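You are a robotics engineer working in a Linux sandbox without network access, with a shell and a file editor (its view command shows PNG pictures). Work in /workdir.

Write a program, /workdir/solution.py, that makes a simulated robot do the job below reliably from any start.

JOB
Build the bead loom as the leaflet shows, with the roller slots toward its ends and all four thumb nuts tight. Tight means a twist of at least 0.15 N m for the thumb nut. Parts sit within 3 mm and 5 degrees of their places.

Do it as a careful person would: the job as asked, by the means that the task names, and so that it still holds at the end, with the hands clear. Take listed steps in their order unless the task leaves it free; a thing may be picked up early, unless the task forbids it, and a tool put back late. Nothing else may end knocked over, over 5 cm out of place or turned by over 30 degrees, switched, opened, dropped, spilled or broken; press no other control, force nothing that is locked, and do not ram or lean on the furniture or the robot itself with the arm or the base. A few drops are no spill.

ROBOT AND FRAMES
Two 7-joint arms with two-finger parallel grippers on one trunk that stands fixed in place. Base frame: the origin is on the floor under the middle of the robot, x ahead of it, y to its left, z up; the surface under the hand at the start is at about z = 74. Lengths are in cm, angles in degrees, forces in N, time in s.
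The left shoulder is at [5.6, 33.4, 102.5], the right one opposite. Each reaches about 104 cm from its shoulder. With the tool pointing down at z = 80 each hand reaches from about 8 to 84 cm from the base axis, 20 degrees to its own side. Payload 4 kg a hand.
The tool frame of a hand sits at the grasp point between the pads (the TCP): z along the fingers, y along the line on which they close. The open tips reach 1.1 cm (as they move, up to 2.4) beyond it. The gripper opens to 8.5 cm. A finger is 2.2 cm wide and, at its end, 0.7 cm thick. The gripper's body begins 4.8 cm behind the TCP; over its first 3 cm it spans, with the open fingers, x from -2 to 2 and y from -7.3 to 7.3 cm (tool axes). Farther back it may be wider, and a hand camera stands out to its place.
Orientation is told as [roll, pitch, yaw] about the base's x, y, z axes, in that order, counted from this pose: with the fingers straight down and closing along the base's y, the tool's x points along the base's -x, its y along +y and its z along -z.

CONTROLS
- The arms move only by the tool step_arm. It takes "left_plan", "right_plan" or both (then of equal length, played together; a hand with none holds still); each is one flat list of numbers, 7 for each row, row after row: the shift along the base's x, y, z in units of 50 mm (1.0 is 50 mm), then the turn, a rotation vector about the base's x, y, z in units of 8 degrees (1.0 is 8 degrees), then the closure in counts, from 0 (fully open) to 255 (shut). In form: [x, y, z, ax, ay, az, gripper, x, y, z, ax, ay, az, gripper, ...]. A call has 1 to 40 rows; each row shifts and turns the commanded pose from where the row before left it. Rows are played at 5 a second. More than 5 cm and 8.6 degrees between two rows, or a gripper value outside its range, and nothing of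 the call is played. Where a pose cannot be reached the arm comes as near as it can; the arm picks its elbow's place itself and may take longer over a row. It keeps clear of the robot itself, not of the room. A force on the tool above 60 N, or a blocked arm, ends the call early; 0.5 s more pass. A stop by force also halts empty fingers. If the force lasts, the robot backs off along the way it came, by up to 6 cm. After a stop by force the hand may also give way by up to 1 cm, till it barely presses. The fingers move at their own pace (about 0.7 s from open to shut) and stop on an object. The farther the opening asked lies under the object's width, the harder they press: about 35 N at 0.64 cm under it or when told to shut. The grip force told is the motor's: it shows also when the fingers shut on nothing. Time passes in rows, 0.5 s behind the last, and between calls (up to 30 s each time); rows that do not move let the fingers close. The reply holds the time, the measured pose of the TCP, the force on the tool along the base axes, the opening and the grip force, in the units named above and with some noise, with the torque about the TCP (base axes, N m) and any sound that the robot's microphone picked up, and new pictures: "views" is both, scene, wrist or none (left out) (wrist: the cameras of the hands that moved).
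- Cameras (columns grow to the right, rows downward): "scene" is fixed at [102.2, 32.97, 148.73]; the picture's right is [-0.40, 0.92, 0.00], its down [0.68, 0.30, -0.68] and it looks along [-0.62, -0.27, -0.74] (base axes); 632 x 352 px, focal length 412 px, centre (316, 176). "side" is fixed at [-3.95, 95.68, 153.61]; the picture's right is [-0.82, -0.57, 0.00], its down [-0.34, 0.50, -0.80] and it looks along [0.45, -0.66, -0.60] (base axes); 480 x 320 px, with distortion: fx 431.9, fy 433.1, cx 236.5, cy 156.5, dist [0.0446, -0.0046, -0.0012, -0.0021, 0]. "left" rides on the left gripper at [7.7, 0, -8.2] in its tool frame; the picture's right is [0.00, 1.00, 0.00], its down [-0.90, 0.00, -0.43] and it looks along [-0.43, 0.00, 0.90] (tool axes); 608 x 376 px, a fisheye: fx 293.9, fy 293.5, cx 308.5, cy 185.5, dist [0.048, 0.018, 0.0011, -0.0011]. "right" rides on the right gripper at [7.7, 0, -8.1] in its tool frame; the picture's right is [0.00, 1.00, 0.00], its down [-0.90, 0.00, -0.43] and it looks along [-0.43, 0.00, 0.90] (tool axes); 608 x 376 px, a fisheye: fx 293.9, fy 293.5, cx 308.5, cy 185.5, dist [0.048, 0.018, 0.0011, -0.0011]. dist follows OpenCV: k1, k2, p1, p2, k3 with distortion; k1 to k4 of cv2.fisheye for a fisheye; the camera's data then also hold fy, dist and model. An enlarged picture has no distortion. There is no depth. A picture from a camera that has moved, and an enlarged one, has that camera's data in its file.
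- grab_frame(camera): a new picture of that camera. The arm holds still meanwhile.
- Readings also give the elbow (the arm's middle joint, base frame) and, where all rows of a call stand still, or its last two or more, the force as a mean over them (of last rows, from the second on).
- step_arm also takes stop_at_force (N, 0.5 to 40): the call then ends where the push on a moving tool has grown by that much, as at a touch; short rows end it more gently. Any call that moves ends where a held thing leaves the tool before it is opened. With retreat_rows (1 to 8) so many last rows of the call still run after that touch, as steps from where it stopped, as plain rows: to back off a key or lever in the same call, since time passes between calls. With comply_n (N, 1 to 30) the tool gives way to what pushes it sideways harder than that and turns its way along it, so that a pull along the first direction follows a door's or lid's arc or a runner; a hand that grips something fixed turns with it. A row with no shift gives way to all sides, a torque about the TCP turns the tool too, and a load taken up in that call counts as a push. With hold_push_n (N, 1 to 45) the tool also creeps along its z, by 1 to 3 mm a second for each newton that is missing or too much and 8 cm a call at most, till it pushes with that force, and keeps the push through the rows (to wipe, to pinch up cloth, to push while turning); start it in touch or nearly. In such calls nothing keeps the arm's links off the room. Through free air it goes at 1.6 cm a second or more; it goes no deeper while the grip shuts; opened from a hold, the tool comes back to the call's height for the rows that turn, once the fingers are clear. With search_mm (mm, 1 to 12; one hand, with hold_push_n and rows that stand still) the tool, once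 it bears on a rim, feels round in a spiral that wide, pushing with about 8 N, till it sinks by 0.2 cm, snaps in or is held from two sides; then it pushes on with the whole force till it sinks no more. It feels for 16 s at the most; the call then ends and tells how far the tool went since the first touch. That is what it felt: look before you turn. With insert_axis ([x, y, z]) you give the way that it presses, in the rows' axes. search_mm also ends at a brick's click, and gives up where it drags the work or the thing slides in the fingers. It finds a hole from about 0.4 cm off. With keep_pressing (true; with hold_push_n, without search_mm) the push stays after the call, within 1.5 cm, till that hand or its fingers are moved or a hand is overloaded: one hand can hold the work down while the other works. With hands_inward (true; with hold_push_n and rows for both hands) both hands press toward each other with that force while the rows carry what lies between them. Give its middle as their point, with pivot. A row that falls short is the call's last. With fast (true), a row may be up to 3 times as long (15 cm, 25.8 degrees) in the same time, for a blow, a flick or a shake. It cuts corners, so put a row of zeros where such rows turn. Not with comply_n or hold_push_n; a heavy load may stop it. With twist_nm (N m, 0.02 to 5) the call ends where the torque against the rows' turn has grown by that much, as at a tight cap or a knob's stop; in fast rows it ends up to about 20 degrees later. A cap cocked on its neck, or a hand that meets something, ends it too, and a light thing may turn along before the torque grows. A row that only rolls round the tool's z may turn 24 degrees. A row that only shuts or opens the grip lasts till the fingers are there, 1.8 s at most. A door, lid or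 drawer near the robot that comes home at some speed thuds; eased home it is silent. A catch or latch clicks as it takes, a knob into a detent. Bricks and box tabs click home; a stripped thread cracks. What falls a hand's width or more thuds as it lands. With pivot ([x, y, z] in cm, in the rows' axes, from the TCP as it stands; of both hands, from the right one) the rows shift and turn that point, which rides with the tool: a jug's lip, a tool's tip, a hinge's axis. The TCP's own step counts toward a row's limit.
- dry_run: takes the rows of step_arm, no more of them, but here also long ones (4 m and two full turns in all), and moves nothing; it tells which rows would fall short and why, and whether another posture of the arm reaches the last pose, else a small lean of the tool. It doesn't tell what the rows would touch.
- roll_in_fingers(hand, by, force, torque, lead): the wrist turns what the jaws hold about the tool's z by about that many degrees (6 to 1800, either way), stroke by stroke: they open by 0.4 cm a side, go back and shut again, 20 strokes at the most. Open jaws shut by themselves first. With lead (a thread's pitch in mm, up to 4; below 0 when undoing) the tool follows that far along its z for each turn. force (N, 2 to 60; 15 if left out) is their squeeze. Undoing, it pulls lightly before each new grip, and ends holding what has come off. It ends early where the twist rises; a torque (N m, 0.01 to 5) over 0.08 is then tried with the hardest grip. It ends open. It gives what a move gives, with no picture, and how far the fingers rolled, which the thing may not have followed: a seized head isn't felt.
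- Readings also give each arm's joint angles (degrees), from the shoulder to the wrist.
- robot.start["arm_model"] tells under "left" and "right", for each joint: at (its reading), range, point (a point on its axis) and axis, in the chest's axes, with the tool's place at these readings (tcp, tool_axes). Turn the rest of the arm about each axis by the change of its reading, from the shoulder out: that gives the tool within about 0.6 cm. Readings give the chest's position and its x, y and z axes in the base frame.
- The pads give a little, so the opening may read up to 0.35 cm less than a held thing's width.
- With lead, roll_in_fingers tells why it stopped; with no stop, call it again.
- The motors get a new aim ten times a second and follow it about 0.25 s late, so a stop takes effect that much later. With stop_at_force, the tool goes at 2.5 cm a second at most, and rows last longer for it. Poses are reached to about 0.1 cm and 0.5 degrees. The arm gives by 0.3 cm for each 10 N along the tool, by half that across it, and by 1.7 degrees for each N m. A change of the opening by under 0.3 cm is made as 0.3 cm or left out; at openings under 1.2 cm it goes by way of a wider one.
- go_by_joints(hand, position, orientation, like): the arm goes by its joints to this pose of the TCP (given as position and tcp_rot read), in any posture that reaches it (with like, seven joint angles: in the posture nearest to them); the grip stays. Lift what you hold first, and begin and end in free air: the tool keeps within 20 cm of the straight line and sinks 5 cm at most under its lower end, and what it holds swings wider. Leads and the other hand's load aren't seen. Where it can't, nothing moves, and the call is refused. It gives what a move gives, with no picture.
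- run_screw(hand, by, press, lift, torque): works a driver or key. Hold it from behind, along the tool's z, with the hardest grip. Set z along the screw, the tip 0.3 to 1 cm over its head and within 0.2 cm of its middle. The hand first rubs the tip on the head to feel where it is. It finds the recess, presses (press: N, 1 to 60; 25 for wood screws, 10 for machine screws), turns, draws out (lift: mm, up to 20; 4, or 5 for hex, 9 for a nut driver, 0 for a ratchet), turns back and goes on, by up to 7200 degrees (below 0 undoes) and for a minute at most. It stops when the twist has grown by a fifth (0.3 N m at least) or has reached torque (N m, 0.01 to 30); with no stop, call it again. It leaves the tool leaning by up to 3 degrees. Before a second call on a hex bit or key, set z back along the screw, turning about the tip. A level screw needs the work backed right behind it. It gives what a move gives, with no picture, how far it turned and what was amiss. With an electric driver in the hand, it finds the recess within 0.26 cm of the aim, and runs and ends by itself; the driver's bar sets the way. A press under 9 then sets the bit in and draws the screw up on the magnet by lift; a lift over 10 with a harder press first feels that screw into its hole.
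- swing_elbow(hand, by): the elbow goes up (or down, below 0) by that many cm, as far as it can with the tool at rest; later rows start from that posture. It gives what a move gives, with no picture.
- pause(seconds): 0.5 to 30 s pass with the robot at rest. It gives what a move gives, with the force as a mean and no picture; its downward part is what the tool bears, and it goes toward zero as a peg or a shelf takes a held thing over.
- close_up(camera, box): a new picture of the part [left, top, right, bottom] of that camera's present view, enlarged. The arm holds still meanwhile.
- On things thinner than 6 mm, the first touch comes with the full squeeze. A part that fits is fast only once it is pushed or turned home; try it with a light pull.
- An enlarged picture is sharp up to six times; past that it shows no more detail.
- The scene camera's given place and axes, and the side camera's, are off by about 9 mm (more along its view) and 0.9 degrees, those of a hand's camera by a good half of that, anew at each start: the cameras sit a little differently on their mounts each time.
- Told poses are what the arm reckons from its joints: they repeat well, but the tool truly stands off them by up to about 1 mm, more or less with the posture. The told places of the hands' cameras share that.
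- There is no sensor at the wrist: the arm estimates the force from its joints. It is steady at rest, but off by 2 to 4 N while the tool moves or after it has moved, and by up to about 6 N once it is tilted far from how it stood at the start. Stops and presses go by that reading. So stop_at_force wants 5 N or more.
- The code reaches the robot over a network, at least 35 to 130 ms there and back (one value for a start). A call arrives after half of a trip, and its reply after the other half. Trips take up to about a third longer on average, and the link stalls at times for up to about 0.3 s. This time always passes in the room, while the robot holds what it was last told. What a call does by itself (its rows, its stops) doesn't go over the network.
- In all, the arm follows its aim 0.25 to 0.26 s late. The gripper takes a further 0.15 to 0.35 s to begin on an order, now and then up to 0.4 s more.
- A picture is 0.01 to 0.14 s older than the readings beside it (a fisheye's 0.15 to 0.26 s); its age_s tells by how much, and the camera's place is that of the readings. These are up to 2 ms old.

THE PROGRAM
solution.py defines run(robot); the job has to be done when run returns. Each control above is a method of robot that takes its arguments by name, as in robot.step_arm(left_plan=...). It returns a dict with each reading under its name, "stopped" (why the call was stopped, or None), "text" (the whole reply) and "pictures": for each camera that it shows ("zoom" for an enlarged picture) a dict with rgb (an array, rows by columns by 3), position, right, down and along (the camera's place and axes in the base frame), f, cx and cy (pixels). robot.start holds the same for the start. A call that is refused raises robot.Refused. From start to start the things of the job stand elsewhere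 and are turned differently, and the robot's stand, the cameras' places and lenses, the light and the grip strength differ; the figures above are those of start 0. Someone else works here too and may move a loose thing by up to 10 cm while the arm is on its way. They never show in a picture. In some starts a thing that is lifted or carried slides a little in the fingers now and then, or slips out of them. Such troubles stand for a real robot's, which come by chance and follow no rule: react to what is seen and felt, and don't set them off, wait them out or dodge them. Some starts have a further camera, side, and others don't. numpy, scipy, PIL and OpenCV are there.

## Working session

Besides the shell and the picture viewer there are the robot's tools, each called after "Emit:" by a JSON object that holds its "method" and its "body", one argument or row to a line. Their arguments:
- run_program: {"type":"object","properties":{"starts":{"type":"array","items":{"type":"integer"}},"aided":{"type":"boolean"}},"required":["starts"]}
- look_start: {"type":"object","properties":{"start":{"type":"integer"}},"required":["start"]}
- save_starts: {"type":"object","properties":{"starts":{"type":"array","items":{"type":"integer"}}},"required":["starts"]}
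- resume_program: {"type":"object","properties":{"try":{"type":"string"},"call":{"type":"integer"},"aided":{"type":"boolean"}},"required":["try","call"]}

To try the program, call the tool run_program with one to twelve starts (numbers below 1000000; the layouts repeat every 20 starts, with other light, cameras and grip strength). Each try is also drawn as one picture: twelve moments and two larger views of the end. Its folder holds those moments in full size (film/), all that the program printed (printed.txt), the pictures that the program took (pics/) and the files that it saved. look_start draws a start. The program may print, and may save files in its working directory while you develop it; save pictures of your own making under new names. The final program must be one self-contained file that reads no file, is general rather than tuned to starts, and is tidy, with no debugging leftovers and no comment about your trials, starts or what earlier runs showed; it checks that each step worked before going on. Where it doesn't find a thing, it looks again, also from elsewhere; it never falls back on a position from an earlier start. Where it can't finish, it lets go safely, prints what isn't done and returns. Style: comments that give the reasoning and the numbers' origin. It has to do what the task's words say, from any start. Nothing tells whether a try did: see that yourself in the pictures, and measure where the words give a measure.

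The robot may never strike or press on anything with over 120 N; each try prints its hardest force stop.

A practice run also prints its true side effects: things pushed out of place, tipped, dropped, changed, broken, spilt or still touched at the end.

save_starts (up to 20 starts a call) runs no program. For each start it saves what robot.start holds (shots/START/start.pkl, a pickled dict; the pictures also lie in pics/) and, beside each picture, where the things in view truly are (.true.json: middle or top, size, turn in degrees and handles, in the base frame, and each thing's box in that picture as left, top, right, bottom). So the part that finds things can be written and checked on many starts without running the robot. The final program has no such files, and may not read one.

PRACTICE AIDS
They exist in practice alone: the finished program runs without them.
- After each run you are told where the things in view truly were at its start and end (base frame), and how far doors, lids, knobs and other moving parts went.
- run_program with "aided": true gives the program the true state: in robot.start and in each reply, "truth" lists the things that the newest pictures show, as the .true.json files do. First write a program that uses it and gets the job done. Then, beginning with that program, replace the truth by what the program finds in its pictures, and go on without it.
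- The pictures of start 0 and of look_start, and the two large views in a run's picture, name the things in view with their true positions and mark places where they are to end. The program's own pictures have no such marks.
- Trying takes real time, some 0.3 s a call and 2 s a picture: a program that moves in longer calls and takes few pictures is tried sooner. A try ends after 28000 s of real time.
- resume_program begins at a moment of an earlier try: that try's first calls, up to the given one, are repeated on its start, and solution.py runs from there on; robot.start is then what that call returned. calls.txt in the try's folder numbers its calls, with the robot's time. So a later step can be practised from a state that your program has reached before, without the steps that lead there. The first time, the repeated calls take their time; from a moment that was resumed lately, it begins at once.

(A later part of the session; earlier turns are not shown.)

```bash
cd /workdir; cat src/g_plan.py
```

```text
# ---------------------------------------------------------------------------
# Choosing how to take a part and where to put it
# ---------------------------------------------------------------------------

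TOUCH = 0.15       # cm that the hand keeps from everything: about what the things' places are good to
COMFORT = 0.6      # cm that it likes to keep
MOST_LEAN = 58     # degrees; a quarter turn of a part takes 55 one way and 35 on the camera's side


class Grip:
    """The tool's pose in a part's frame, the point and width that the pads take, and the opening round it."""

    def __init__(self, T, point, width, opening, cost):
        self.pose, self.point, self.width, self.opening, self.cost = T, point, width, opening, cost

    def skin(self, part_pose):
        return apply(part_pose @ self.pose, skin(self.opening, self.width))

    def raised(self, part_pose, lift):
        """The same grip higher up on a part at this pose, or None if the pads would then miss their point."""
        T = shift(*(lift * part_pose[2, :3])) @ self.pose
        x, _, z = apply(inverse(T), self.point)
        if abs(x) < 0.9 and z < tip_reach(self.width) - 0.02:
            return Grip(T, self.point, self.width, self.opening, self.cost + 2 * lift)
        return None


@lru_cache(None)
def grips_of(kind):
    """All grips of a kind: each hold from every side, in steps of 5 degrees about the line on which the pads close."""
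    grips = {}
    for (point, axis, width, past, cost), twin, sign in product(kind.holds, kind.twins, (1, -1)):
        across = unit(np.cross(axis, UP if abs(axis[2]) < 0.5 else X))
        start = twin @ pose(point, np.column_stack([across, sign * axis, np.cross(across, sign * axis)]))
        for about, (spare, extra) in product(range(0, 360, 5), ((1.2, 0), (0.6, 3))):
            T = start @ turn(y=about) @ shift(z=past - tip_reach(width))
            grips[(*np.round(T[:3].ravel(), 2), spare)] = Grip(T, start[:3, 3], width, width + spare, cost + extra)
    return list(grips.values())


class Move:
    """One hand's way to take a part with a grip and leave it at a goal pose."""

    def __init__(self, hand, part, grip, goal, cost):
        self.hand, self.part, self.grip, self.goal, self.cost = hand, part, grip, goal, cost


class Planner:
    """Plans for one part, with everything else where the bench has it."""

    def __init__(self, bench, part, hands, failures):
        self.bench, self.kind, self.hands, self.failures = bench, part.kind, hands, failures
        self.things = bench.things(but=[part])
        self.hard = Relief(bench.table.z + TOUCH, self.things, TOUCH)
        self.soft = Relief(bench.table.z, self.things, COMFORT)

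    def effort(self, hand, tools):
        """What tool poses cost, counting the way down to them and the like poses that have failed before."""
        lean = lean_of(tools)
        cost = hand.strain(tools) + hand.strain(shift(z=10) @ tools) + (lean / 25) ** 2 + lean / 50
        for side, T in self.failures:
            cost += 6 * (side == hand.side) * ((np.linalg.norm(tools[:, :3, 3] - T[:3, 3], axis=1) < 1.5)
                                               & (np.abs(tools[:, :3, :3] - T[:3, :3]).max((1, 2)) < 0.2))
        return np.where(lean < MOST_LEAN, cost, np.inf)

    def clear(self, grip, T):
        """The grip, raised as far as the things round a part at T need, and what their nearness costs."""
        lift = -self.hard.clearance(grip.skin(T))
        grip = grip.raised(T, lift + 0.01) if lift > 0 else grip
        if not grip:
            return None, np.inf
        return grip, 2.0 * (self.soft.clearance(grip.skin(T)) < 0)

    def takes(self, part):
        """For each hand the grips with which it can take the part, with their costs."""
        grips = grips_of(self.kind)
        tools = part.pose @ np.array([grip.pose for grip in grips])
        efforts = {hand: self.effort(hand, tools) for hand in self.hands}
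        takes = {hand: [] for hand in self.hands}
        for i in np.flatnonzero(np.isfinite(np.min(list(efforts.values()), axis=0))):
            grip, crowding = self.clear(grips[i], part.pose)
            if grip and not self.kind.shape.contains(grip.skin(np.eye(4)), TOUCH).any():
                for hand in self.hands:
                    takes[hand].append((grip, efforts[hand][i] + crowding))
        return {hand: found for hand, found in takes.items() if found}

    def move(self, part, takes, goal, to_screw=False):
        """The cheapest move of the part to the goal, or None.

        A nut that is to be screwed on has to be held from straight above, with the wrist wound back.
        """
        options = []
        for (hand, found), twin in product(takes.items(), self.kind.twins):
            tools = goal @ twin @ np.array([grip.pose for grip, _ in found])
            costs = self.effort(hand, tools) + [grip.cost + cost for grip, cost in found]
            if to_screw:
                costs += np.where(lean_of(tools) < 3, np.abs(hand.winding(tools) - wound_back(hand)) / 30, np.inf)
            options += [(costs[i], hand, *found[i], goal @ twin) for i in np.flatnonzero(np.isfinite(costs))]
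        best = None
        for cost, hand, grip, _, T in sorted(options, key=lambda option: option[0]):
            if best and cost >= best.cost:
                break
            final, crowding = self.clear(grip, T)
            if final and self.hard.clearance(final.skin(part.pose)) >= 0:
                cost += crowding + final.cost - grip.cost
                if not best or cost < best.cost:
                    best = Move(hand, part, final, T, cost)
        return best

    def free_spots(self):
        """Bare places of the table with room all round, those in front of the robot first."""
        table = self.bench.table
        spots = lattice(1.0, table.z)
        free = (table.bare > 0) & table.holds(spots, 2) & (self.soft.under(spots) <= table.z + 0.01)
        room = cv2.distanceTransform(free.astype(np.uint8), cv2.DIST_L2, 5)
        worth = np.minimum(room, 8) - 0.2 * np.linalg.norm(spots[..., :2] - [48, 0], axis=2)
        worth[room < self.kind.radius / 2 + 1.5] = -np.inf
        for _ in range(12):
            spot = spots.reshape(-1, 3)[worth.argmax()]
            if np.isfinite(worth.max()):
                yield spot
            worth[np.linalg.norm(spots - spot, axis=2) < 6] = -np.inf

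    def drag(self, part):
        """For a part that no grip gets on with: a way to draw it to where it has more room, with shut tips on its top.

        Returns the hand (None if there is no way), its pose at the touch, and the shift.
        """
        table, probes, hand_skin = self.bench.table, apply(part.pose, self.kind.probes), skin(0, 0)
        floor, top = Relief(table.z, self.things), Relief(table.z, [part])
        level = np.abs(floor.heights - probes[:, 2].min()) < 0.4
        room = cv2.distanceTransform(level.astype(np.uint8), cv2.DIST_L2, 5) * floor.CELL
        touches = [tool(part.middle, yaw) for yaw in range(0, 360, 30)]
        touches = np.array([shift(z=-top.clearance(apply(T, hand_skin))) @ T for T in touches])
        options = []
        for way_out, length in product(circle(0, 0, 0, 1, 16), (3, 5, 8)):
            steps = np.arange(0.5, length + 0.1, 0.5)[:, None, None] * way_out
            if floor.clearance(probes + steps) < -0.4 or not table.holds(probes + steps[-1], 2).all():
                continue
            gain = min(room[floor.cells(probes + steps[-1])].min(), 3) - 0.1 * length
            for hand in self.hands:
                efforts = self.effort(hand, touches) + self.effort(hand, pose(length * way_out) @ touches)
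                options += [(efforts[i] / 10 - gain, hand, touches[i], steps) for i in np.flatnonzero(np.isfinite(efforts))]
        for _, hand, T, steps in sorted(options, key=lambda option: option[0]):
            if self.hard.clearance(apply(T, hand_skin) + steps) > 0:
                return hand, T, steps[-1, 0]
        return None, None, None

    def set_downs(self, part, takes, spot, most_flips):
        """The moves that leave the part on this spot, at most so many flips from the way it is built in."""
        moves = []
        for rest, flips, yaws in self.kind.rests:
            for yaw in range(*yaws, 30) if flips <= most_flips else ():
                goal = pose(spot) @ turn(z=yaw) @ shift(*-apply(rest, self.kind.marks[0])[:2]) @ rest
                if self.soft.under(apply(goal, self.kind.shape.corners)).max() <= spot[2] + 0.01:
                    moves.append(self.move(part, takes, goal))
        return sorted(filter(None, moves), key=lambda move: move.cost)

    def stopover(self, part, takes, goal):
        """A move that sets the part down where a new grip gets it to the goal, or a flip nearer to that.

        If it can't be flipped from where it lies, it is first carried as it is to a place with more room.
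        """
        flips = self.kind.flips(part.pose)
        for most_flips, spot in product(sorted({max(flips - 1, 0), flips}), list(self.free_spots())):
            options = []
            for move in self.set_downs(part, takes, spot, most_flips)[:5]:
                there = Thing(self.kind, move.goal)
                ways, left = self.takes(there), self.kind.flips(there.pose)
                direct = self.move(there, ways, goal, self.kind is NUT)
                onward = [direct] if direct else self.set_downs(there, ways, spot, left - 1)
                options += [(move.cost + onward[0].cost + 10 * (not direct), move)] if onward else []
            if options:
                return min(options, key=lambda option: option[0])[1]
        return None


STROKE = 240    # degrees that a nut is turned in one grip: eight flats, and 60 clear of the wrist's stop at both ends


def wound_back(hand):
    """The winding at which a clockwise stroke begins."""
    return 180 + hand.sign * STROKE / 2
```

```bash
cd /workdir; sed -n 1,270p src/h_job.py
```

```text
# ---------------------------------------------------------------------------
# The job
# ---------------------------------------------------------------------------

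TABLE_HEIGHT = 74.0    # about, until it is measured
HIGH = 11.5            # long ways keep this far over the table: above the finished loom, wherever it was pushed to
GUARD = 10             # N that end a move down among things; the force reading strays by up to 6
TWIST = 0.2            # N m: more than the 0.15 asked, and less than what the weakest grip can pass on
NUT_OPENING = 3.8      # the fingers turn freely round a nut's corners (2.7 cm) and still clear the roller
PATIENCE = 40          # steps without a further seat done, before it gives up


class Job:
    def __init__(self, robot):
        self.hands = [Hand(robot, 'left'), Hand(robot, 'right')]
        self.bench = Bench(None)
        self.setbacks = Trouble, robot.Refused, ValueError    # the last is a fit that breaks down on a bad picture
        self.failures = []    # (side, tool pose) of the grips that came to nothing
        self.surveys = self.rounds = 0
        self.searched = False    # whether the whole table was searched since a part was last taken

    # -- getting about --

    def travel(self, hand, target, opening=None):
        """Goes up until nothing is in the way, across, and down to the target. An empty hand opens on the way."""
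        opening = None if hand.load else opening
        relief = Relief(self.bench.table.z + HIGH, self.bench.things(), 1.5)
        closure = hand.closure
        if opening:
            hand.open_to(opening)
        body, hand.closure = hand.body(), closure
        level = max(T[2, 3] - relief.clearance(apply(T, body))
                    for T in [hand.aim, *way(hand.aim, target, hand.spin(hand.aim, target), 1.5)])
        if level > hand.aim[2, 3] + 0.2:
            hand.go(shift(z=level - hand.aim[2, 3]) @ hand.aim)
        if opening:
            hand.open_to(opening)
        over = shift(z=max(level - target[2, 3], 0)) @ target
        hand.follow(way(hand.aim, over, hand.spin(hand.aim, over), 3.0 if hand.load else 4.0))
        if level > target[2, 3]:
            hand.go(target, 1.0, stop_at_force=GUARD)

    def park(self, hand):
        """Up and out to the hand's own side, where it is clear of the work and of the other arm."""
        spot = tool((42, 45 * hand.sign, self.bench.table.z + 29), 45 * hand.sign)
        if gap(hand.pose, spot)[0] > 2:
            self.travel(hand, spot)
        hand.untangle()

    def use(self, hand):
        for other in self.hands:
            if other is not hand or hand.tangled and not hand.load:
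                self.park(other)
        return hand

    def hand_for(self, point):
        """The hand that is busy with a part, or else the one on that side."""
        return self.use(max(self.hands, key=lambda hand: (hand.load is not None, hand.sign * point[1])))

    def vantage(self, hand, point, distance, heading, pitch=20):
        """A pose that shows the point, drawn toward the middle of the arm's range as far as need be.

        At heading 0 the camera is on the shoulder's side of the tool; a pitch of 25 looks straight down.
        """
        outward = bearing(point - hand.shoulder)
        T = hand.aimed_at(point, distance, outward + hand.sign * heading, pitch)
        pull = (apply(turn(z=outward), (40, 0, 0)) - hand.wrist(T)) * [1, 1, 0]
        relief = Relief(self.bench.table.z + HIGH, self.bench.things(), 1.5)
        poses = [pose(share * pull) @ T for share in np.linspace(0, 1, 21)]
        poses = [shift(z=max(-relief.clearance(apply(T, hand.body())), 0)) @ T for T in poses]
        return next((T for T in poses if hand.strain(T) < 1.5), poses[-1])

    # -- getting to know the table --

    def find_table(self):
        """Looks down and ahead with each hand, from well above all that stands on a table. Returns the views."""
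        views, height = [], TABLE_HEIGHT + 34
        for hand in reversed(self.hands):
            hand.go(shift(z=height - hand.aim[2, 3]) @ hand.aim)
            for pitch in (15, -10):
                lookout = tool((44, 22 * hand.sign, height), 10 * hand.sign, pitch)
                hand.follow(way(hand.aim, lookout, hand.spin(hand.aim, lookout), 4.0))
                views.append(hand.look())
            hand.untangle()
        self.bench.table = Table(views, TABLE_HEIGHT)
        return views

    def survey(self):
        """Views of the whole table. Each survey looks from other sides than the one before."""
        table, views = self.bench.table, []
        middle, swerve = (table.low[1] + table.high[1]) / 2, 50 * (self.surveys % 3)
        self.surveys += 1
        for hand in reversed(self.hands):
            self.use(hand)
            # The far half is seen with the camera ahead of the fingers, which would hide it otherwise.
            for deep, aside, heading in ((14, 38, 25), (14, 13, 25), (32, 12, 170), (32, 35, 170)):
                point = np.array([table.low[0] + deep, middle + hand.sign * aside, table.z])
                self.travel(hand, self.vantage(hand, point, 38, heading + swerve), FULLY_OPEN)
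                views.append(hand.look())
        return views

    def calibrate(self, hand):
        """Finds how the camera truly sits on the hand, from four looks at the base and at the hand's own pads."""
        bench, stands, views, outlines = self.bench, [], [], []
        self.use(hand)
        for heading, pitch, distance in ((20, 0, 26), (90, 22, 24), (170, 10, 26), (260, -15, 28)):
            self.travel(hand, self.vantage(hand, bench.base.middle - 3 * X, distance, heading, pitch), FULLY_OPEN)
            height, width = hand.lens['rgb'].shape[:2]
            views.append(hand.enlarge(((width - height) / 2, 0), ((width + height) / 2, height)))
            stands.append(hand.pose)
            match = locate(views[-1:], BASE.shape, bench.base.pose, [1.5, 1.5, 1.2, 0, 0, 2], [1, 1, 1, 1, 1, 3])
            if match.share < 0.5:
                raise Trouble('the base is not where it was seen')
            outlines += match.outlines

        # The unknowns: the camera on its mount, the base on the table, and the arm's small error at each stand.
        camera, base = hand.camera, bench.base.pose
        spread = np.array([0.6] * 6 + [1, 1, 1, 2] + [0.04, 0.04, 0.04, 0.08, 0.08, 0.08] * len(views))

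        def mount(x):
            return camera @ nudge(x[:6])

        def placed(x, k):
            return stands[k] @ nudge(x[10 + 6 * k:16 + 6 * k]) @ mount(x), base @ nudge([*x[6:9], 0, 0, x[9]])

        def misfit(x):
            offs = [o.view.image_of(apply(np.linalg.solve(*placed(x, k)), o.points[::10])) - o.pixels[::10]
                    for k, o in enumerate(outlines)]
            return np.r_[np.concatenate(offs).ravel() / 3, x / spread]

        x = least_squares(misfit, np.zeros(len(spread)), x_scale=spread).x
        on_base = [(view, BASE.shape, (), partial(placed, k=k)) for k, view in enumerate(views)]
        on_pads = [(View(view.picture, camera), pads(hand.width), (), lambda x: (mount(x), np.eye(4))) for view in views]
        for terms, reach in ((on_base, 0.4), (on_base + on_pads, 0.2)):
            camera, base = mount(x), placed(x, 0)[1]
            x, share, _ = adjust(terms, spread, reach)
        if share < LIKELY:
            raise Trouble(f'the looks of the {hand.side} hand at the base disagree')
        hand.camera, base = rigid(mount(x)), placed(x, 0)[1]
        bench.table.z = base[2, 3]
        bench.set_base(base)

    def get_to_know(self):
        bench = self.bench
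        views = self.survey() if bench.table else self.find_table()    # a second try looks from elsewhere
        bench.find_base(views)
        for hand in self.hands:
            self.calibrate(hand)
        bench.take_stock(self.survey())

    def views_round(self, point, radius, distance):
        """Enlarged pictures of all within a radius of a point, from three sides that differ from time to time."""
        hand, views = self.hand_for(point), []
        self.rounds += 1
        for heading in np.array([20, 115, 210]) + 25 * (self.rounds % 4):
            self.travel(hand, self.vantage(hand, point, distance, heading, 12), FULLY_OPEN)
            views.append(hand.look_closely(circle(*point, radius), 1))
            views[-1].blockers += hand.load.shape.moved(hand.pose).solids if hand.load else []
        return views

    def look_round(self, point):
        """Takes stock near a point. 18 cm covers a part that was moved, or that fell and rolled."""
        point = np.r_[point[:2], self.bench.table.z]
        self.bench.take_stock(self.views_round(point, 18, 34), (point, 18))

    # -- close looks --

    def see_part(self, hand, part, slack):
        """Corrects a loose part's pose, which is known to about slack cm."""
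        kind, known = part.kind, solids_of(self.bench.things(but=[part]))
        view = hand.look_closely(part.shape.corners, slack + 1)
        swing = min(np.degrees(slack / kind.radius), 15)
        match = locate([view], kind.shape, part.pose, [slack, slack, 0, 0, 0, swing], [0.5, 0.5, 0.3, 2, 2, 5],
                       known, pose(part.middle))
        if not match.likely:
            raise Trouble(f'a {kind.name} is not where it was seen', part.middle)
        part.pose = match.pose

    def see_load(self, hand, view):
        """Corrects the pose of the part in the fingers, and looks farther afield as long as the fit is not sure.

        The part may have slid down along the pads, which are 3.75 cm long, and it may have swung between them.
        """
        load, pinch, spread = hand.load, hand.pose @ shift(z=1.5), [0.3, 0.05, 0.3, 0.5, 3, 0.5]
        held = hand.pose @ load.pose
        fits = [locate([view], load.kind.shape, held, [0.5, 0, 0.5, 0, 6, 0], spread, frame=pinch)]
        for swings in ((-10, 0, 10), range(-90, 91, 10)):
            if max(fit.share for fit in fits) < SURE:
                fits += [refine([view], load.kind.shape, pinch @ nudge([x, 0, z, 0, a, 0]) @ inverse(pinch) @ held, spread,
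                                0.3, frame=pinch)
                         for x, z, a in product(np.arange(-1.5, 1.6, 0.5), np.arange(-1, 3.6, 0.5), swings)]
        match = max(fits, key=lambda fit: fit.evidence)
        if not match.likely:
            raise Trouble(f'the {load.kind.name} in the fingers is not to be made out')
        load.pose = inverse(hand.pose) @ match.pose

    def see_loom(self, view, seat, part):
        """The base's pose as this picture has it near the seat, with the seat's part in the way.

        What is read off one picture shares that picture's errors, so they drop out between part and seat.
        """
        bench = self.bench
        match = locate([view], bench.loom(but=[seat]), bench.base.pose, [0.5, 0.5, 0, 0, 0, 2],
                       [0.3, 0.3, 0.1, 0.1, 0.1, 1], solids_of([part, *bench.others]),
                       pose((bench.base.pose @ seat.pose)[:3, 3]))
        if not match.likely:
            raise Trouble('the loom is not where it was seen', bench.base.middle)
        bench.set_base(match.pose)
        return match.pose

    def round_seat(self, seat):
        """Points that frame a seat's part and the end of the base that it belongs to."""
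        end = np.sign(seat.pose[0, 3])
        return apply(self.bench.base.pose, [*oblong((7 * end, 15 * end), (-6.2, 6.2), BASE_TOP),
                                            *apply(seat.pose, seat.kind.shape.corners)])

    def see_seated(self, hand, seat):
        """A filled seat's pose, and its part's pose in it. A part that doesn't sit there counts as loose again."""
        bench, kind = self.bench, seat.kind
        view = hand.look_closely(self.round_seat(seat), 0.5)
        loom = self.see_loom(view, seat, Thing(kind, bench.base.pose @ seat.pose))
        goal, known = loom @ seat.pose, bench.loom(but=[seat]).moved(loom).solids
        up = FIRST_THREAD / 2 if kind is NUT else 0    # a nut may be anywhere on its thread, and turned any way
        match = locate([view], kind.shape, shift(z=up) @ goal, [0.2, 0.2, 0.2 + up, 0, 0, 15 if up else 0],
                       [0.2, 0.2, 0.3, 2, 2, 10], known)
        # The job allows 3 mm and 5 degrees; a look is good to about 0.5 mm and 1 degree.
        beside, askew = seat.misfit(inverse(loom) @ match.pose)
        if not match.likely or beside > 0.24 or askew > 4:
            seat.filled = False
            raise Trouble(f'a {kind.name} does not sit in its place', goal[:3, 3])
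        return goal, inverse(goal) @ match.pose

    # -- handling parts --

    def take(self, move, planner):
        """Takes a part, after a look from nearby and another with the fingers already round it."""
        hand, part, grip = move.hand, move.part, move.grip
        self.failures.append((hand.side, part.pose @ grip.pose))    # until it has worked
        part.in_doubt = True
        stand = part.pose @ grip.pose @ shift(z=-7)
        deficit = -planner.soft.clearance(apply(stand, skin(grip.opening, grip.width)))
        self.travel(hand, shift(z=max(deficit, 0)) @ stand, grip.opening)
        self.see_part(hand, part, 0.8)
        grip, _ = planner.clear(grip, part.pose)
        if not grip:
            raise Trouble(f'a {part.kind.name} lies too near to something for the grip that was meant')
        hand.go(shift(z=7) @ part.pose @ grip.pose)
        hand.go(part.pose @ grip.pose, 1.0, stop_at_force=GUARD)
        self.see_part(hand, part, 0.4)
        hand.go(part.pose @ grip.pose, 0.5, stop_at_force=GUARD)
        hand.grip(0)
        if abs(hand.width - grip.width) > 0.35:
            hand.let_go(grip.opening)
            raise Trouble(f'the fingers did not close on a {part.kind.name} as they should', part.middle)
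        self.failures.pop()
        self.bench.others.remove(part)
        self.bench.in_hand = part.kind
        hand.load, hand.load_width = Thing(part.kind, inverse(grip.pose)), hand.width
        hand.go(shift(z=2.5) @ hand.aim, 1.0)

    def release(self, hand, opening):
        self.bench.in_hand = None
        hand.let_go(opening)
        hand.go(shift(z=6) @ hand.aim, 1.5)

    def tool_for(self, hand, goal):
        """The tool pose that has the load at the goal, if the arm can take it and it is clear."""
        T = goal @ inverse(hand.load.pose)
```

```bash
cd /workdir; sed -n 271,530p src/h_job.py; cat exp/dbg.py
```

```text
        relief = Relief(self.bench.table.z, self.bench.things())
        if not np.isfinite(hand.strain(T)) or relief.clearance(apply(T, skin(*[round(hand.width, 1)] * 2))) < -0.1:
            raise Trouble(f'the {hand.load.kind.name} has shifted too far in the fingers')
        return T

    def set_down(self, move):
        """Leaves the load on the table, let down until it touches. How it then lies has to be seen."""
        hand, kind = move.hand, move.hand.load.kind
        T = move.goal @ inverse(hand.load.pose)
        self.travel(hand, shift(z=5) @ T)    # higher than it can have slid
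        with suppress(Trouble):              # if it can't be set down as planned, it is set down as it hangs
            self.see_load(hand, hand.look_closely(apply(hand.pose, hand.load.shape.corners), 3))
            T = self.tool_for(hand, move.goal)
        hand.go(shift(z=max(hand.aim[2, 3] - T[2, 3], 2)) @ T, 1.0)
        hand.feel_to(shift(z=-1) @ T, 0.4, 7)
        self.bench.others.append(Thing(kind, move.goal, in_doubt=True))
        self.release(hand, move.grip.opening)

    def put_aside(self, hand):
        """Frees the hand of a part that it can't go on with: on the nearest good spot, upright if that can be."""
        part = Thing(hand.load.kind, hand.pose @ hand.load.pose)
        width = round(hand.load_width, 1)
        grip = Grip(inverse(hand.load.pose), apply(inverse(hand.load.pose), UP), width, width + 1.2, 0)
        planner = Planner(self.bench, part, [hand], self.failures)
        spots = list(planner.free_spots())
        for flips, spot in product(range(3), spots):
            for move in planner.set_downs(part, {hand: [(grip, 0)]}, spot, flips)[:3]:
                if hand.can_reach(move.goal @ grip.pose):
                    return self.set_down(move)
        if not spots:
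            raise Trouble(f'there is no room to set a {part.kind.name} down')
        hanging = tool(spots[0], bearing(spots[0] - hand.shoulder) + 90 * hand.sign) @ hand.load.pose
        goal = shift(z=spots[0][2] - apply(hanging, part.kind.shape.corners)[:, 2].min()) @ hanging
        return self.set_down(Move(hand, part, grip, goal, 0))

    def insert(self, move, seat):
        """Lowers the load into its seat, steered by pictures that show both. Returns the seat's pose as last seen."""
        hand, kind, loom = move.hand, seat.kind, self.bench.base.pose
        place = inverse(loom) @ move.goal
        self.travel(hand, shift(z=kind.entry + 3) @ move.goal @ inverse(hand.load.pose))
        for _ in range(8):
            view = hand.look_closely(np.vstack([self.round_seat(seat), apply(hand.pose, hand.load.shape.corners)]), 0.5)
            self.see_load(hand, view)
            loom = self.see_loom(view, seat, Thing(kind, hand.pose @ hand.load.pose))
            T = self.tool_for(hand, loom @ place)
            ready = shift(z=kind.entry + 0.4) @ T
            off, turned = gap(hand.pose, ready)
            hand.go(shift(z=max(hand.aim[2, 3] - ready[2, 3], 0)) @ ready, 1.0)    # across first, then down
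            if off > 0.3 or turned > 2:
                hand.go(ready, 1.0, stop_at_force=GUARD)
                continue
            hand.feel_to(shift(z=-0.4) @ T, 0.3, 6 if kind is NUT else 9)
            if hand.pose[2, 3] - T[2, 3] < 0.25:
                return loom @ seat.pose
            hand.go(ready, 1.0)
        raise Trouble(f'a {kind.name} would not go into its place')

    def start_nut(self, hand, stud):
        """The first stroke, about the stud and not about the tool: the nut may sit off the middle of the pads."""
        if lean_of(hand.pose) > 6:
            raise Trouble('a nut sits askew in the fingers')
        pressed = shift(z=-0.1) @ hand.aim    # 3 N, so that the thread catches
        room = STROKE + hand.sign * (hand.winding(hand.pose) - wound_back(hand))
        poses = [stud @ shift(z=-a / 3600) @ turn(z=-a) @ inverse(stud) @ pressed for a in np.arange(0, room, 7.5)]
        hand.play(rows_through([hand.aim, *poses]))
        self.bench.in_hand = None
        hand.let_go(NUT_OPENING)

    def nut_grip(self, hand, nut):
        """The upright tool pose round a nut on its stud, across flats, with the wrist wound back."""
        position = nut[:3, 3] + (0.95 + tip_reach(NUT_FLATS)) * UP    # the tips pass 0.25 over the comb's spring
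        poses = [tool(position, bearing(nut[:3, 0]) + a) for a in range(0, 360, 30)]
        return min(poses, key=lambda T: abs(hand.winding(T) - wound_back(hand)))

    def tighten(self, hand, seat):
        """Runs a nut down in strokes, with a look before each, and pulls it up once it meets the comb."""
        stud, stopped = self.bench.base.pose @ seat.pose, False
        for _ in range(20):    # six turns take nine strokes
            T = self.nut_grip(hand, stud)
            hand.go(tool(np.r_[T[:2, 3], hand.aim[2, 3]], yaw_of(hand.aim)), 1.0)
            hand.roll(hand.spin(hand.aim, T), 20)
            stud, nut = self.see_seated(hand, seat)
            hand.go(self.nut_grip(hand, stud @ nut), 1.0, stop_at_force=GUARD)
            hand.grip(0)
            if abs(hand.width - NUT_FLATS) > 0.35:
                hand.let_go(NUT_OPENING)
                raise Trouble('the fingers did not close on a nut as they should', stud[:3, 3])
            if not (stopped and nut[2, 3] < 0.2):
                hand.play([np.r_[0, 0, -0.07, 0, 0, 0]])    # what the stroke will sink
                stopped = hand.roll(-STROKE, 20, twist_nm=TWIST)
            elif hand.roll(-60, 1.5, twist_nm=TWIST):
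                # A stop lets the wrist spring back, which can ease the nut. So the last thing that the nut
                # feels is a turn onward, and the fingers open while that goes on.
                hand.roll(-9, 1.5)
                hand.open_to(NUT_OPENING)
                hand.roll(-6, 1)
                hand.let_go(NUT_OPENING)
                seat.done = True
                return
            else:
                stopped = False
            hand.let_go(NUT_OPENING)
        raise Trouble('a nut does not come tight')

    def finish(self, seat, hand=None):
        """Makes sure of a filled seat. The hand that has just filled it is still there."""
        goal = self.bench.base.pose @ seat.pose
        if seat.kind is NUT:
            if not hand:
                hand = self.use(min(self.hands, key=lambda h: h.strain(shift(z=7) @ self.nut_grip(h, goal))))
                self.travel(hand, shift(z=7) @ self.nut_grip(hand, goal), NUT_OPENING)
                stud, nut = self.see_seated(hand, seat)
                hand.go(shift(z=7) @ self.nut_grip(hand, stud @ nut))
                hand.go(self.nut_grip(hand, stud @ nut), 1.0, stop_at_force=GUARD)
            self.tighten(hand, seat)
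            hand.go(shift(z=6) @ hand.aim, 1.5)
        else:
            if not hand:
                hand = self.hand_for(goal[:3, 3])
                self.travel(hand, self.vantage(hand, goal[:3, 3], 22, 60, 0), FULLY_OPEN)
            self.see_seated(hand, seat)
            seat.done = True

    def choose(self, kind):
        """The next move for a kind, its planner, and the seat that it fills (None if the part stops over)."""
        bench = self.bench
        empty, parts = bench.open_seats(kind), bench.of_kind(kind)
        goals = [bench.base.pose @ seat.landing for seat in empty]
        planners = [Planner(bench, part, self.hands, self.failures) for part in parts]
        takes = [planner.takes(part) for planner, part in zip(planners, parts)]
        moves = [[planner.move(part, ways, goal, kind is NUT) for goal in goals]
                 for planner, part, ways in zip(planners, parts, takes)]
        # The parts are dealt out to the seats as a whole, so that the last isn't left with one it can't reach.
        # One that has fallen on the base goes first, since it may lie in the way of another.
        costs = np.array([[move.cost if move else 30 for move in row] for row in moves])
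        on_base = [Relief(0, [bench.base]).under(part.shape.corners).any() for part in parts]
        for i, j in sorted(zip(*linear_sum_assignment(costs)), key=lambda pair: (not on_base[pair[0]], costs[pair])):
            if moves[i][j]:
                return moves[i][j], planners[i], empty[j]
            move = planners[i].stopover(parts[i], takes[i], goals[j])
            if move:
                return move, planners[i], None
        return None, None, None

    def make_room(self, kind):
        """Draws a part that no grip gets on with away from its neighbours, with the shut finger tips on its top."""
        for part in self.bench.of_kind(kind):
            part.in_doubt = True
            hand, touch, way_out = Planner(self.bench, part, self.hands, self.failures).drag(part)
            if hand:
                self.travel(self.use(hand), shift(z=4) @ touch)
                hand.grip(0)
                if hand.feel_to(shift(z=-0.5) @ touch, 0.4, 6):
                    part.pose = pose(way_out) @ part.pose
                    hand.feel_to(pose(way_out) @ hand.aim, 0.4, 2 * GUARD)
                return hand.go(shift(z=6) @ hand.aim, 1.5)
        raise Trouble(f'no {kind.name} lies so that it can be taken')

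    def fetch(self, kind):
        """Does the next thing that brings a part of this kind nearer to its seat."""
        bench = self.bench
        if bench.missing(kind) and not (self.searched and bench.of_kind(kind)):
            if self.searched:
                bench.phantoms.clear()    # one of them may have been wronged
            self.searched = True
            bench.take_stock(self.survey())
            if not bench.of_kind(kind):
                raise Trouble(f'no {kind.name} is to be seen')
        for part in bench.of_kind(kind):
            if part.in_doubt:
                return bench.inspect(self.views_round(part.middle, kind.radius + 3, 24), part)
        move, planner, seat = self.choose(kind)
        if not move:
            return self.make_room(kind)
        hand = self.use(move.hand)
        for T in (move.part.pose @ move.grip.pose, move.goal @ move.grip.pose):
            if not hand.can_reach(T):
                self.failures.append((hand.side, T))
                raise Trouble(f'the {hand.side} arm has no posture for the grip that was meant')
        self.searched = False
        self.take(move, planner)
        if not seat:
            return self.set_down(move)
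        goal = self.insert(move, seat)
        if kind is NUT:
            self.start_nut(hand, goal)
        else:
            self.release(hand, move.grip.opening)
        seat.filled = True
        return self.finish(seat, hand)

    def recover(self, trouble):
        """Gets the picture of the table right again and the hands empty."""
        self.bench.in_hand = next((hand.load.kind for hand in self.hands if hand.load), None)
        if getattr(trouble, 'near', None) is not None:
            self.look_round(trouble.near)
        for hand in self.hands:
            if hand.load:
                self.put_aside(hand)

    def work(self):
        """Fills the seats in the leaflet's order, and looks the rollers over once more: nothing holds them down."""
        known, trouble, looked_over, patience, most_done = False, None, False, PATIENCE, 0
        while patience > 0:
            patience -= 1
            try:
                if not known:
                    self.get_to_know()
                    known = True
                elif trouble:
                    self.recover(trouble)
                trouble = None
                seat = min((s for s in self.bench.seats if not s.done), key=lambda s: not s.filled, default=None)
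                if seat and seat.filled:
                    self.finish(seat)
                elif seat:
                    self.fetch(seat.kind)
                elif looked_over:
                    return
                else:
                    looked_over = True
                    for seat in self.bench.seats:
                        seat.done = seat.kind is not ROLLER
            except self.setbacks as new:
                trouble = new
                print(f'Trouble: {trouble}.')
            done = sum(seat.done for seat in self.bench.seats)
            if done > most_done:
                most_done, patience = done, PATIENCE

    def leave(self):
        """Ends with both hands empty and clear. A part that finds no good spot is let down where it hangs."""
        for hand in sorted(self.hands, key=lambda hand: not hand.load):
            with suppress(*self.setbacks):
                if hand.load:
                    self.put_aside(hand)
            with suppress(*self.setbacks):
                if hand.load:
                    hand.feel_to(shift(z=self.bench.table.z - hand.aim[2, 3]) @ hand.aim, 0.5, 7)
                    self.release(hand, hand.width + 1.2)
            with suppress(*self.setbacks):
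                if self.bench.table:
                    self.park(hand)


def run(robot):
    job = Job(robot)
    job.work()
    job.leave()
    undone = [seat.kind.name + (' (set on, but not made sure of)' if seat.filled else '')
              for seat in job.bench.seats if not seat.done]
    print(f'Not done: {", ".join(undone)}.' if undone else 'The loom is built and its four nuts are tight.')


# ======== development wrappers ========
import pickle, builtins, time, traceback, sys
_LOG=open('log.txt','w'); _J=open('joints.txt','w'); _N=[0]; _S=dict(clock=0,calls=0,truth=[],t0=time.time(),where='')
np.set_printoptions(precision=2,suppress=True,linewidth=200)
def log(*a): builtins.print(f"{_S['clock']:6.0f} #{_S['calls']}",*a,file=_LOG,flush=True)
def print(*a):
    if sys.exc_info()[0] not in (None,Trouble) and not issubclass(sys.exc_info()[0],Budget): log(traceback.format_exc())
    log('PRINT',*a); builtins.print(f"{_S['clock']:.0f}",*a)
def extra(reply): return [l for l in reply['text'].split('\n') if not l.startswith(('left_','right_','chest','clock','left joints','right joints','truth'))]
def show(name,*ms):
    ims={}
    for m in ms:
      for o in (m.outlines if hasattr(m,'outlines') else m):
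        im=ims.setdefault(id(o.view),o.view.rgb[:,:,::-1].copy()); W=int(round(max(.05*o.scale,2))); off,w=o.match(W)
        for p,k,ww in zip(o.pixels,off,w):
            cv2.circle(im,(int(p[0]*16),int(p[1]*16)),14,(0,255,0) if ww>0 and abs(k)<.65*W else (0,0,255),-1,cv2.LINE_AA,4)
    for im in ims.values():
        cv2.imwrite(f'd{_N[0]:03d}_{name}.jpg',im,[cv2.IMWRITE_JPEG_QUALITY,80]); _N[0]+=1
    return _N[0]-1
def six(T): return np.r_[T[:3,3],Rotation.from_matrix(T[:3,:3]).as_rotvec(degrees=True)]
class Budget(BaseException): pass
class Proxy:
    def __init__(s,r): s._r=r; s.start=r.start; s.Refused=r.Refused
    def __getattr__(s,n):
        f=getattr(s._r,n)
        def call(**k):
            _S['calls']+=1
            if _S['calls']>_S.get('most',2500) or time.time()-_S['t0']>_S.get('secs',7000): raise Budget()
            r=f(**k)
            _S['clock']=r.get('clock',_S['clock'])
            if r.get('truth'): _S['truth']=r['truth']
            if n in('step_arm','go_by_joints','swing_elbow'):
                sd=k.get('hand') or ('left' if 'left_plan' in k else 'right')
                builtins.print(_S['calls'],sd,*[np.round(r[sd+'_'+q]).astype(int).tolist() for q in('position','tcp_rot','joint angles','elbow')],file=_J,flush=True)
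            if n in('step_arm','dry_run'):
                e=[l.replace('the force on the tool changed by as much as was asked','FORCE').replace('the torque grew by the amount asked','TWIST').split('; the commanded')[0][:170] for l in extra(r) if 'every row is in reach' not in l]
                if e:
                    sd='left' if 'left_plan' in k else 'right'
                    log('   ',n,{a:b for a,b in k.items() if 'plan' not in a},e,r.get(sd+'_position'),r.get(sd+'_contact_force'),r.get(sd+'_grip_width'))
            return r
        return call
_locate=locate
def locate(views,shape,guess,*a,**k):
    m=_locate(views,shape,guess,*a,**k); who=sys._getframe(1).f_code.co_name
    log('  ',who,six(inverse(guess)@m.pose),f'sh {m.share:.2f} n {m.count} d{show(who,m):03d}'); return m
def _trace(cls,name,after=None):
    f=getattr(cls,name)
    def g(self,*a,**k):
        def d(x):
            if isinstance(x,Hand): return x.side
            if isinstance(x,Move): return f'{x.hand.side} {x.part.kind.name} {x.part.middle}>{x.goal[:3,3]} cost {x.cost:.1f} lean {lean_of(x.part.pose@x.grip.pose):.0f}/{lean_of(x.goal@x.grip.pose):.0f} wind {x.hand.winding(x.part.pose@x.grip.pose):.0f}/{x.hand.winding(x.goal@x.grip.pose):.0f} open {x.grip.opening:.1f}'
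            if isinstance(x,Seat): return f'{x.kind.name}@{x.pose[:2,3]}'
            if isinstance(x,Kind): return x.name
            if isinstance(x,np.ndarray) and x.size==3: return x
            return ''
        log(name,*map(d,a)); t=time.time(); r=f(self,*a,**k)
        if after: after(self,r,*a)
        return r
    setattr(cls,name,g)
def _line(t): return f'{t.kind.name} {t.middle} yaw {bearing(t.pose[:3,0]):.0f} up {t.pose[2,:3]}'+(' ?' if t.in_doubt else '')
def _dump(name,b,views,**k):
    pickle.dump(dict(views=[dict(pic=dict(v.picture,rgb=cv2.imencode('.png',v.rgb)[1]),pose=v.pose,blockers=v.blockers) for v in views],table=b.table.__dict__,base=b.base and b.base.pose,
        seats=[(s.filled,s.done) for s in b.seats],others=[(t.kind.name,t.pose,t.in_doubt) for t in b.others],in_hand=b.in_hand and b.in_hand.name,stocked=b.stocked,truth=_S['truth'],**k),open(f"{name}{_S['calls']:04d}.pkl",'wb'))
def _truth(name):
    for t in _S['truth']:
        if name.split()[-1] in t['name'] and 'rack' not in t['name'] and 'rest' not in t['name']: log('      TRUE',t['name'],t['centre'],t.get('yaw'),t.get('size'))
_ts=Bench.take_stock
def take_stock(b,views,within=None):
    _dump('stock',b,views,within=within); old=list(b.others); t0=time.time(); _ts(b,views,within)
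    log('take_stock',f'{time.time()-t0:.0f}s base',six(b.base.pose),'table',b.table.low,b.table.high,round(b.table.z,2),'missing',[k.name for k in(LEAFLET,RACK,REST,CHEEK,ROLLER,COMB,NUT) if b.missing(k)])
    for t in old:
        if t not in b.others: log('    gone',_line(t))
    for t in b.others:
        if t not in old: log('    new',_line(t))
    for k in(CHEEK,ROLLER,COMB,NUT):
        if old and b.open_seats(k): _truth(k.name)
Bench.take_stock=take_stock
_in=Bench.inspect
def inspect(b,views,part):
    _dump('insp',b,views,part=b.others.index(part)); old=list(b.others); t0=time.time(); log('inspect',_line(part))
    _in(b,views,part)
    for t in b.others:
        if t not in old:
            m=confirm(views,t,solids_of(b.things(but=[t])),0.2)
            log(f'    is {time.time()-t0:.0f}s',_line(t),m and f'sh {m.share:.2f} d{show("inspect",m):03d}')
Bench.inspect=inspect
for _n in('find_table','survey','look_round','take','set_down','put_aside','make_room','leave','insert','start_nut','tighten','finish'): _trace(Job,_n)
_trace(Job,'calibrate',lambda s,r,h: log('  camera',six(h.camera),'base',six(s.bench.base.pose)))
_trace(Job,'see_seated',lambda s,r,h,seat: log('  seated',six(r[1])))
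_sp=Job.see_part
def see_part(s,h,p,k): _sp(s,h,p,k); log('      part',p.middle,f'tilt {angle(p.pose[:3,2],UP):.1f}')
Job.see_part=see_part
PATIENCE=16
_run=run
def run(robot):
    try: (main if 'main' in globals() else _run)(Proxy(robot))
    except Budget: print('BUDGET')
    except Exception: log(traceback.format_exc()); builtins.print(traceback.format_exc()[-600:])
    log('real',round(time.time()-_S['t0']))
```

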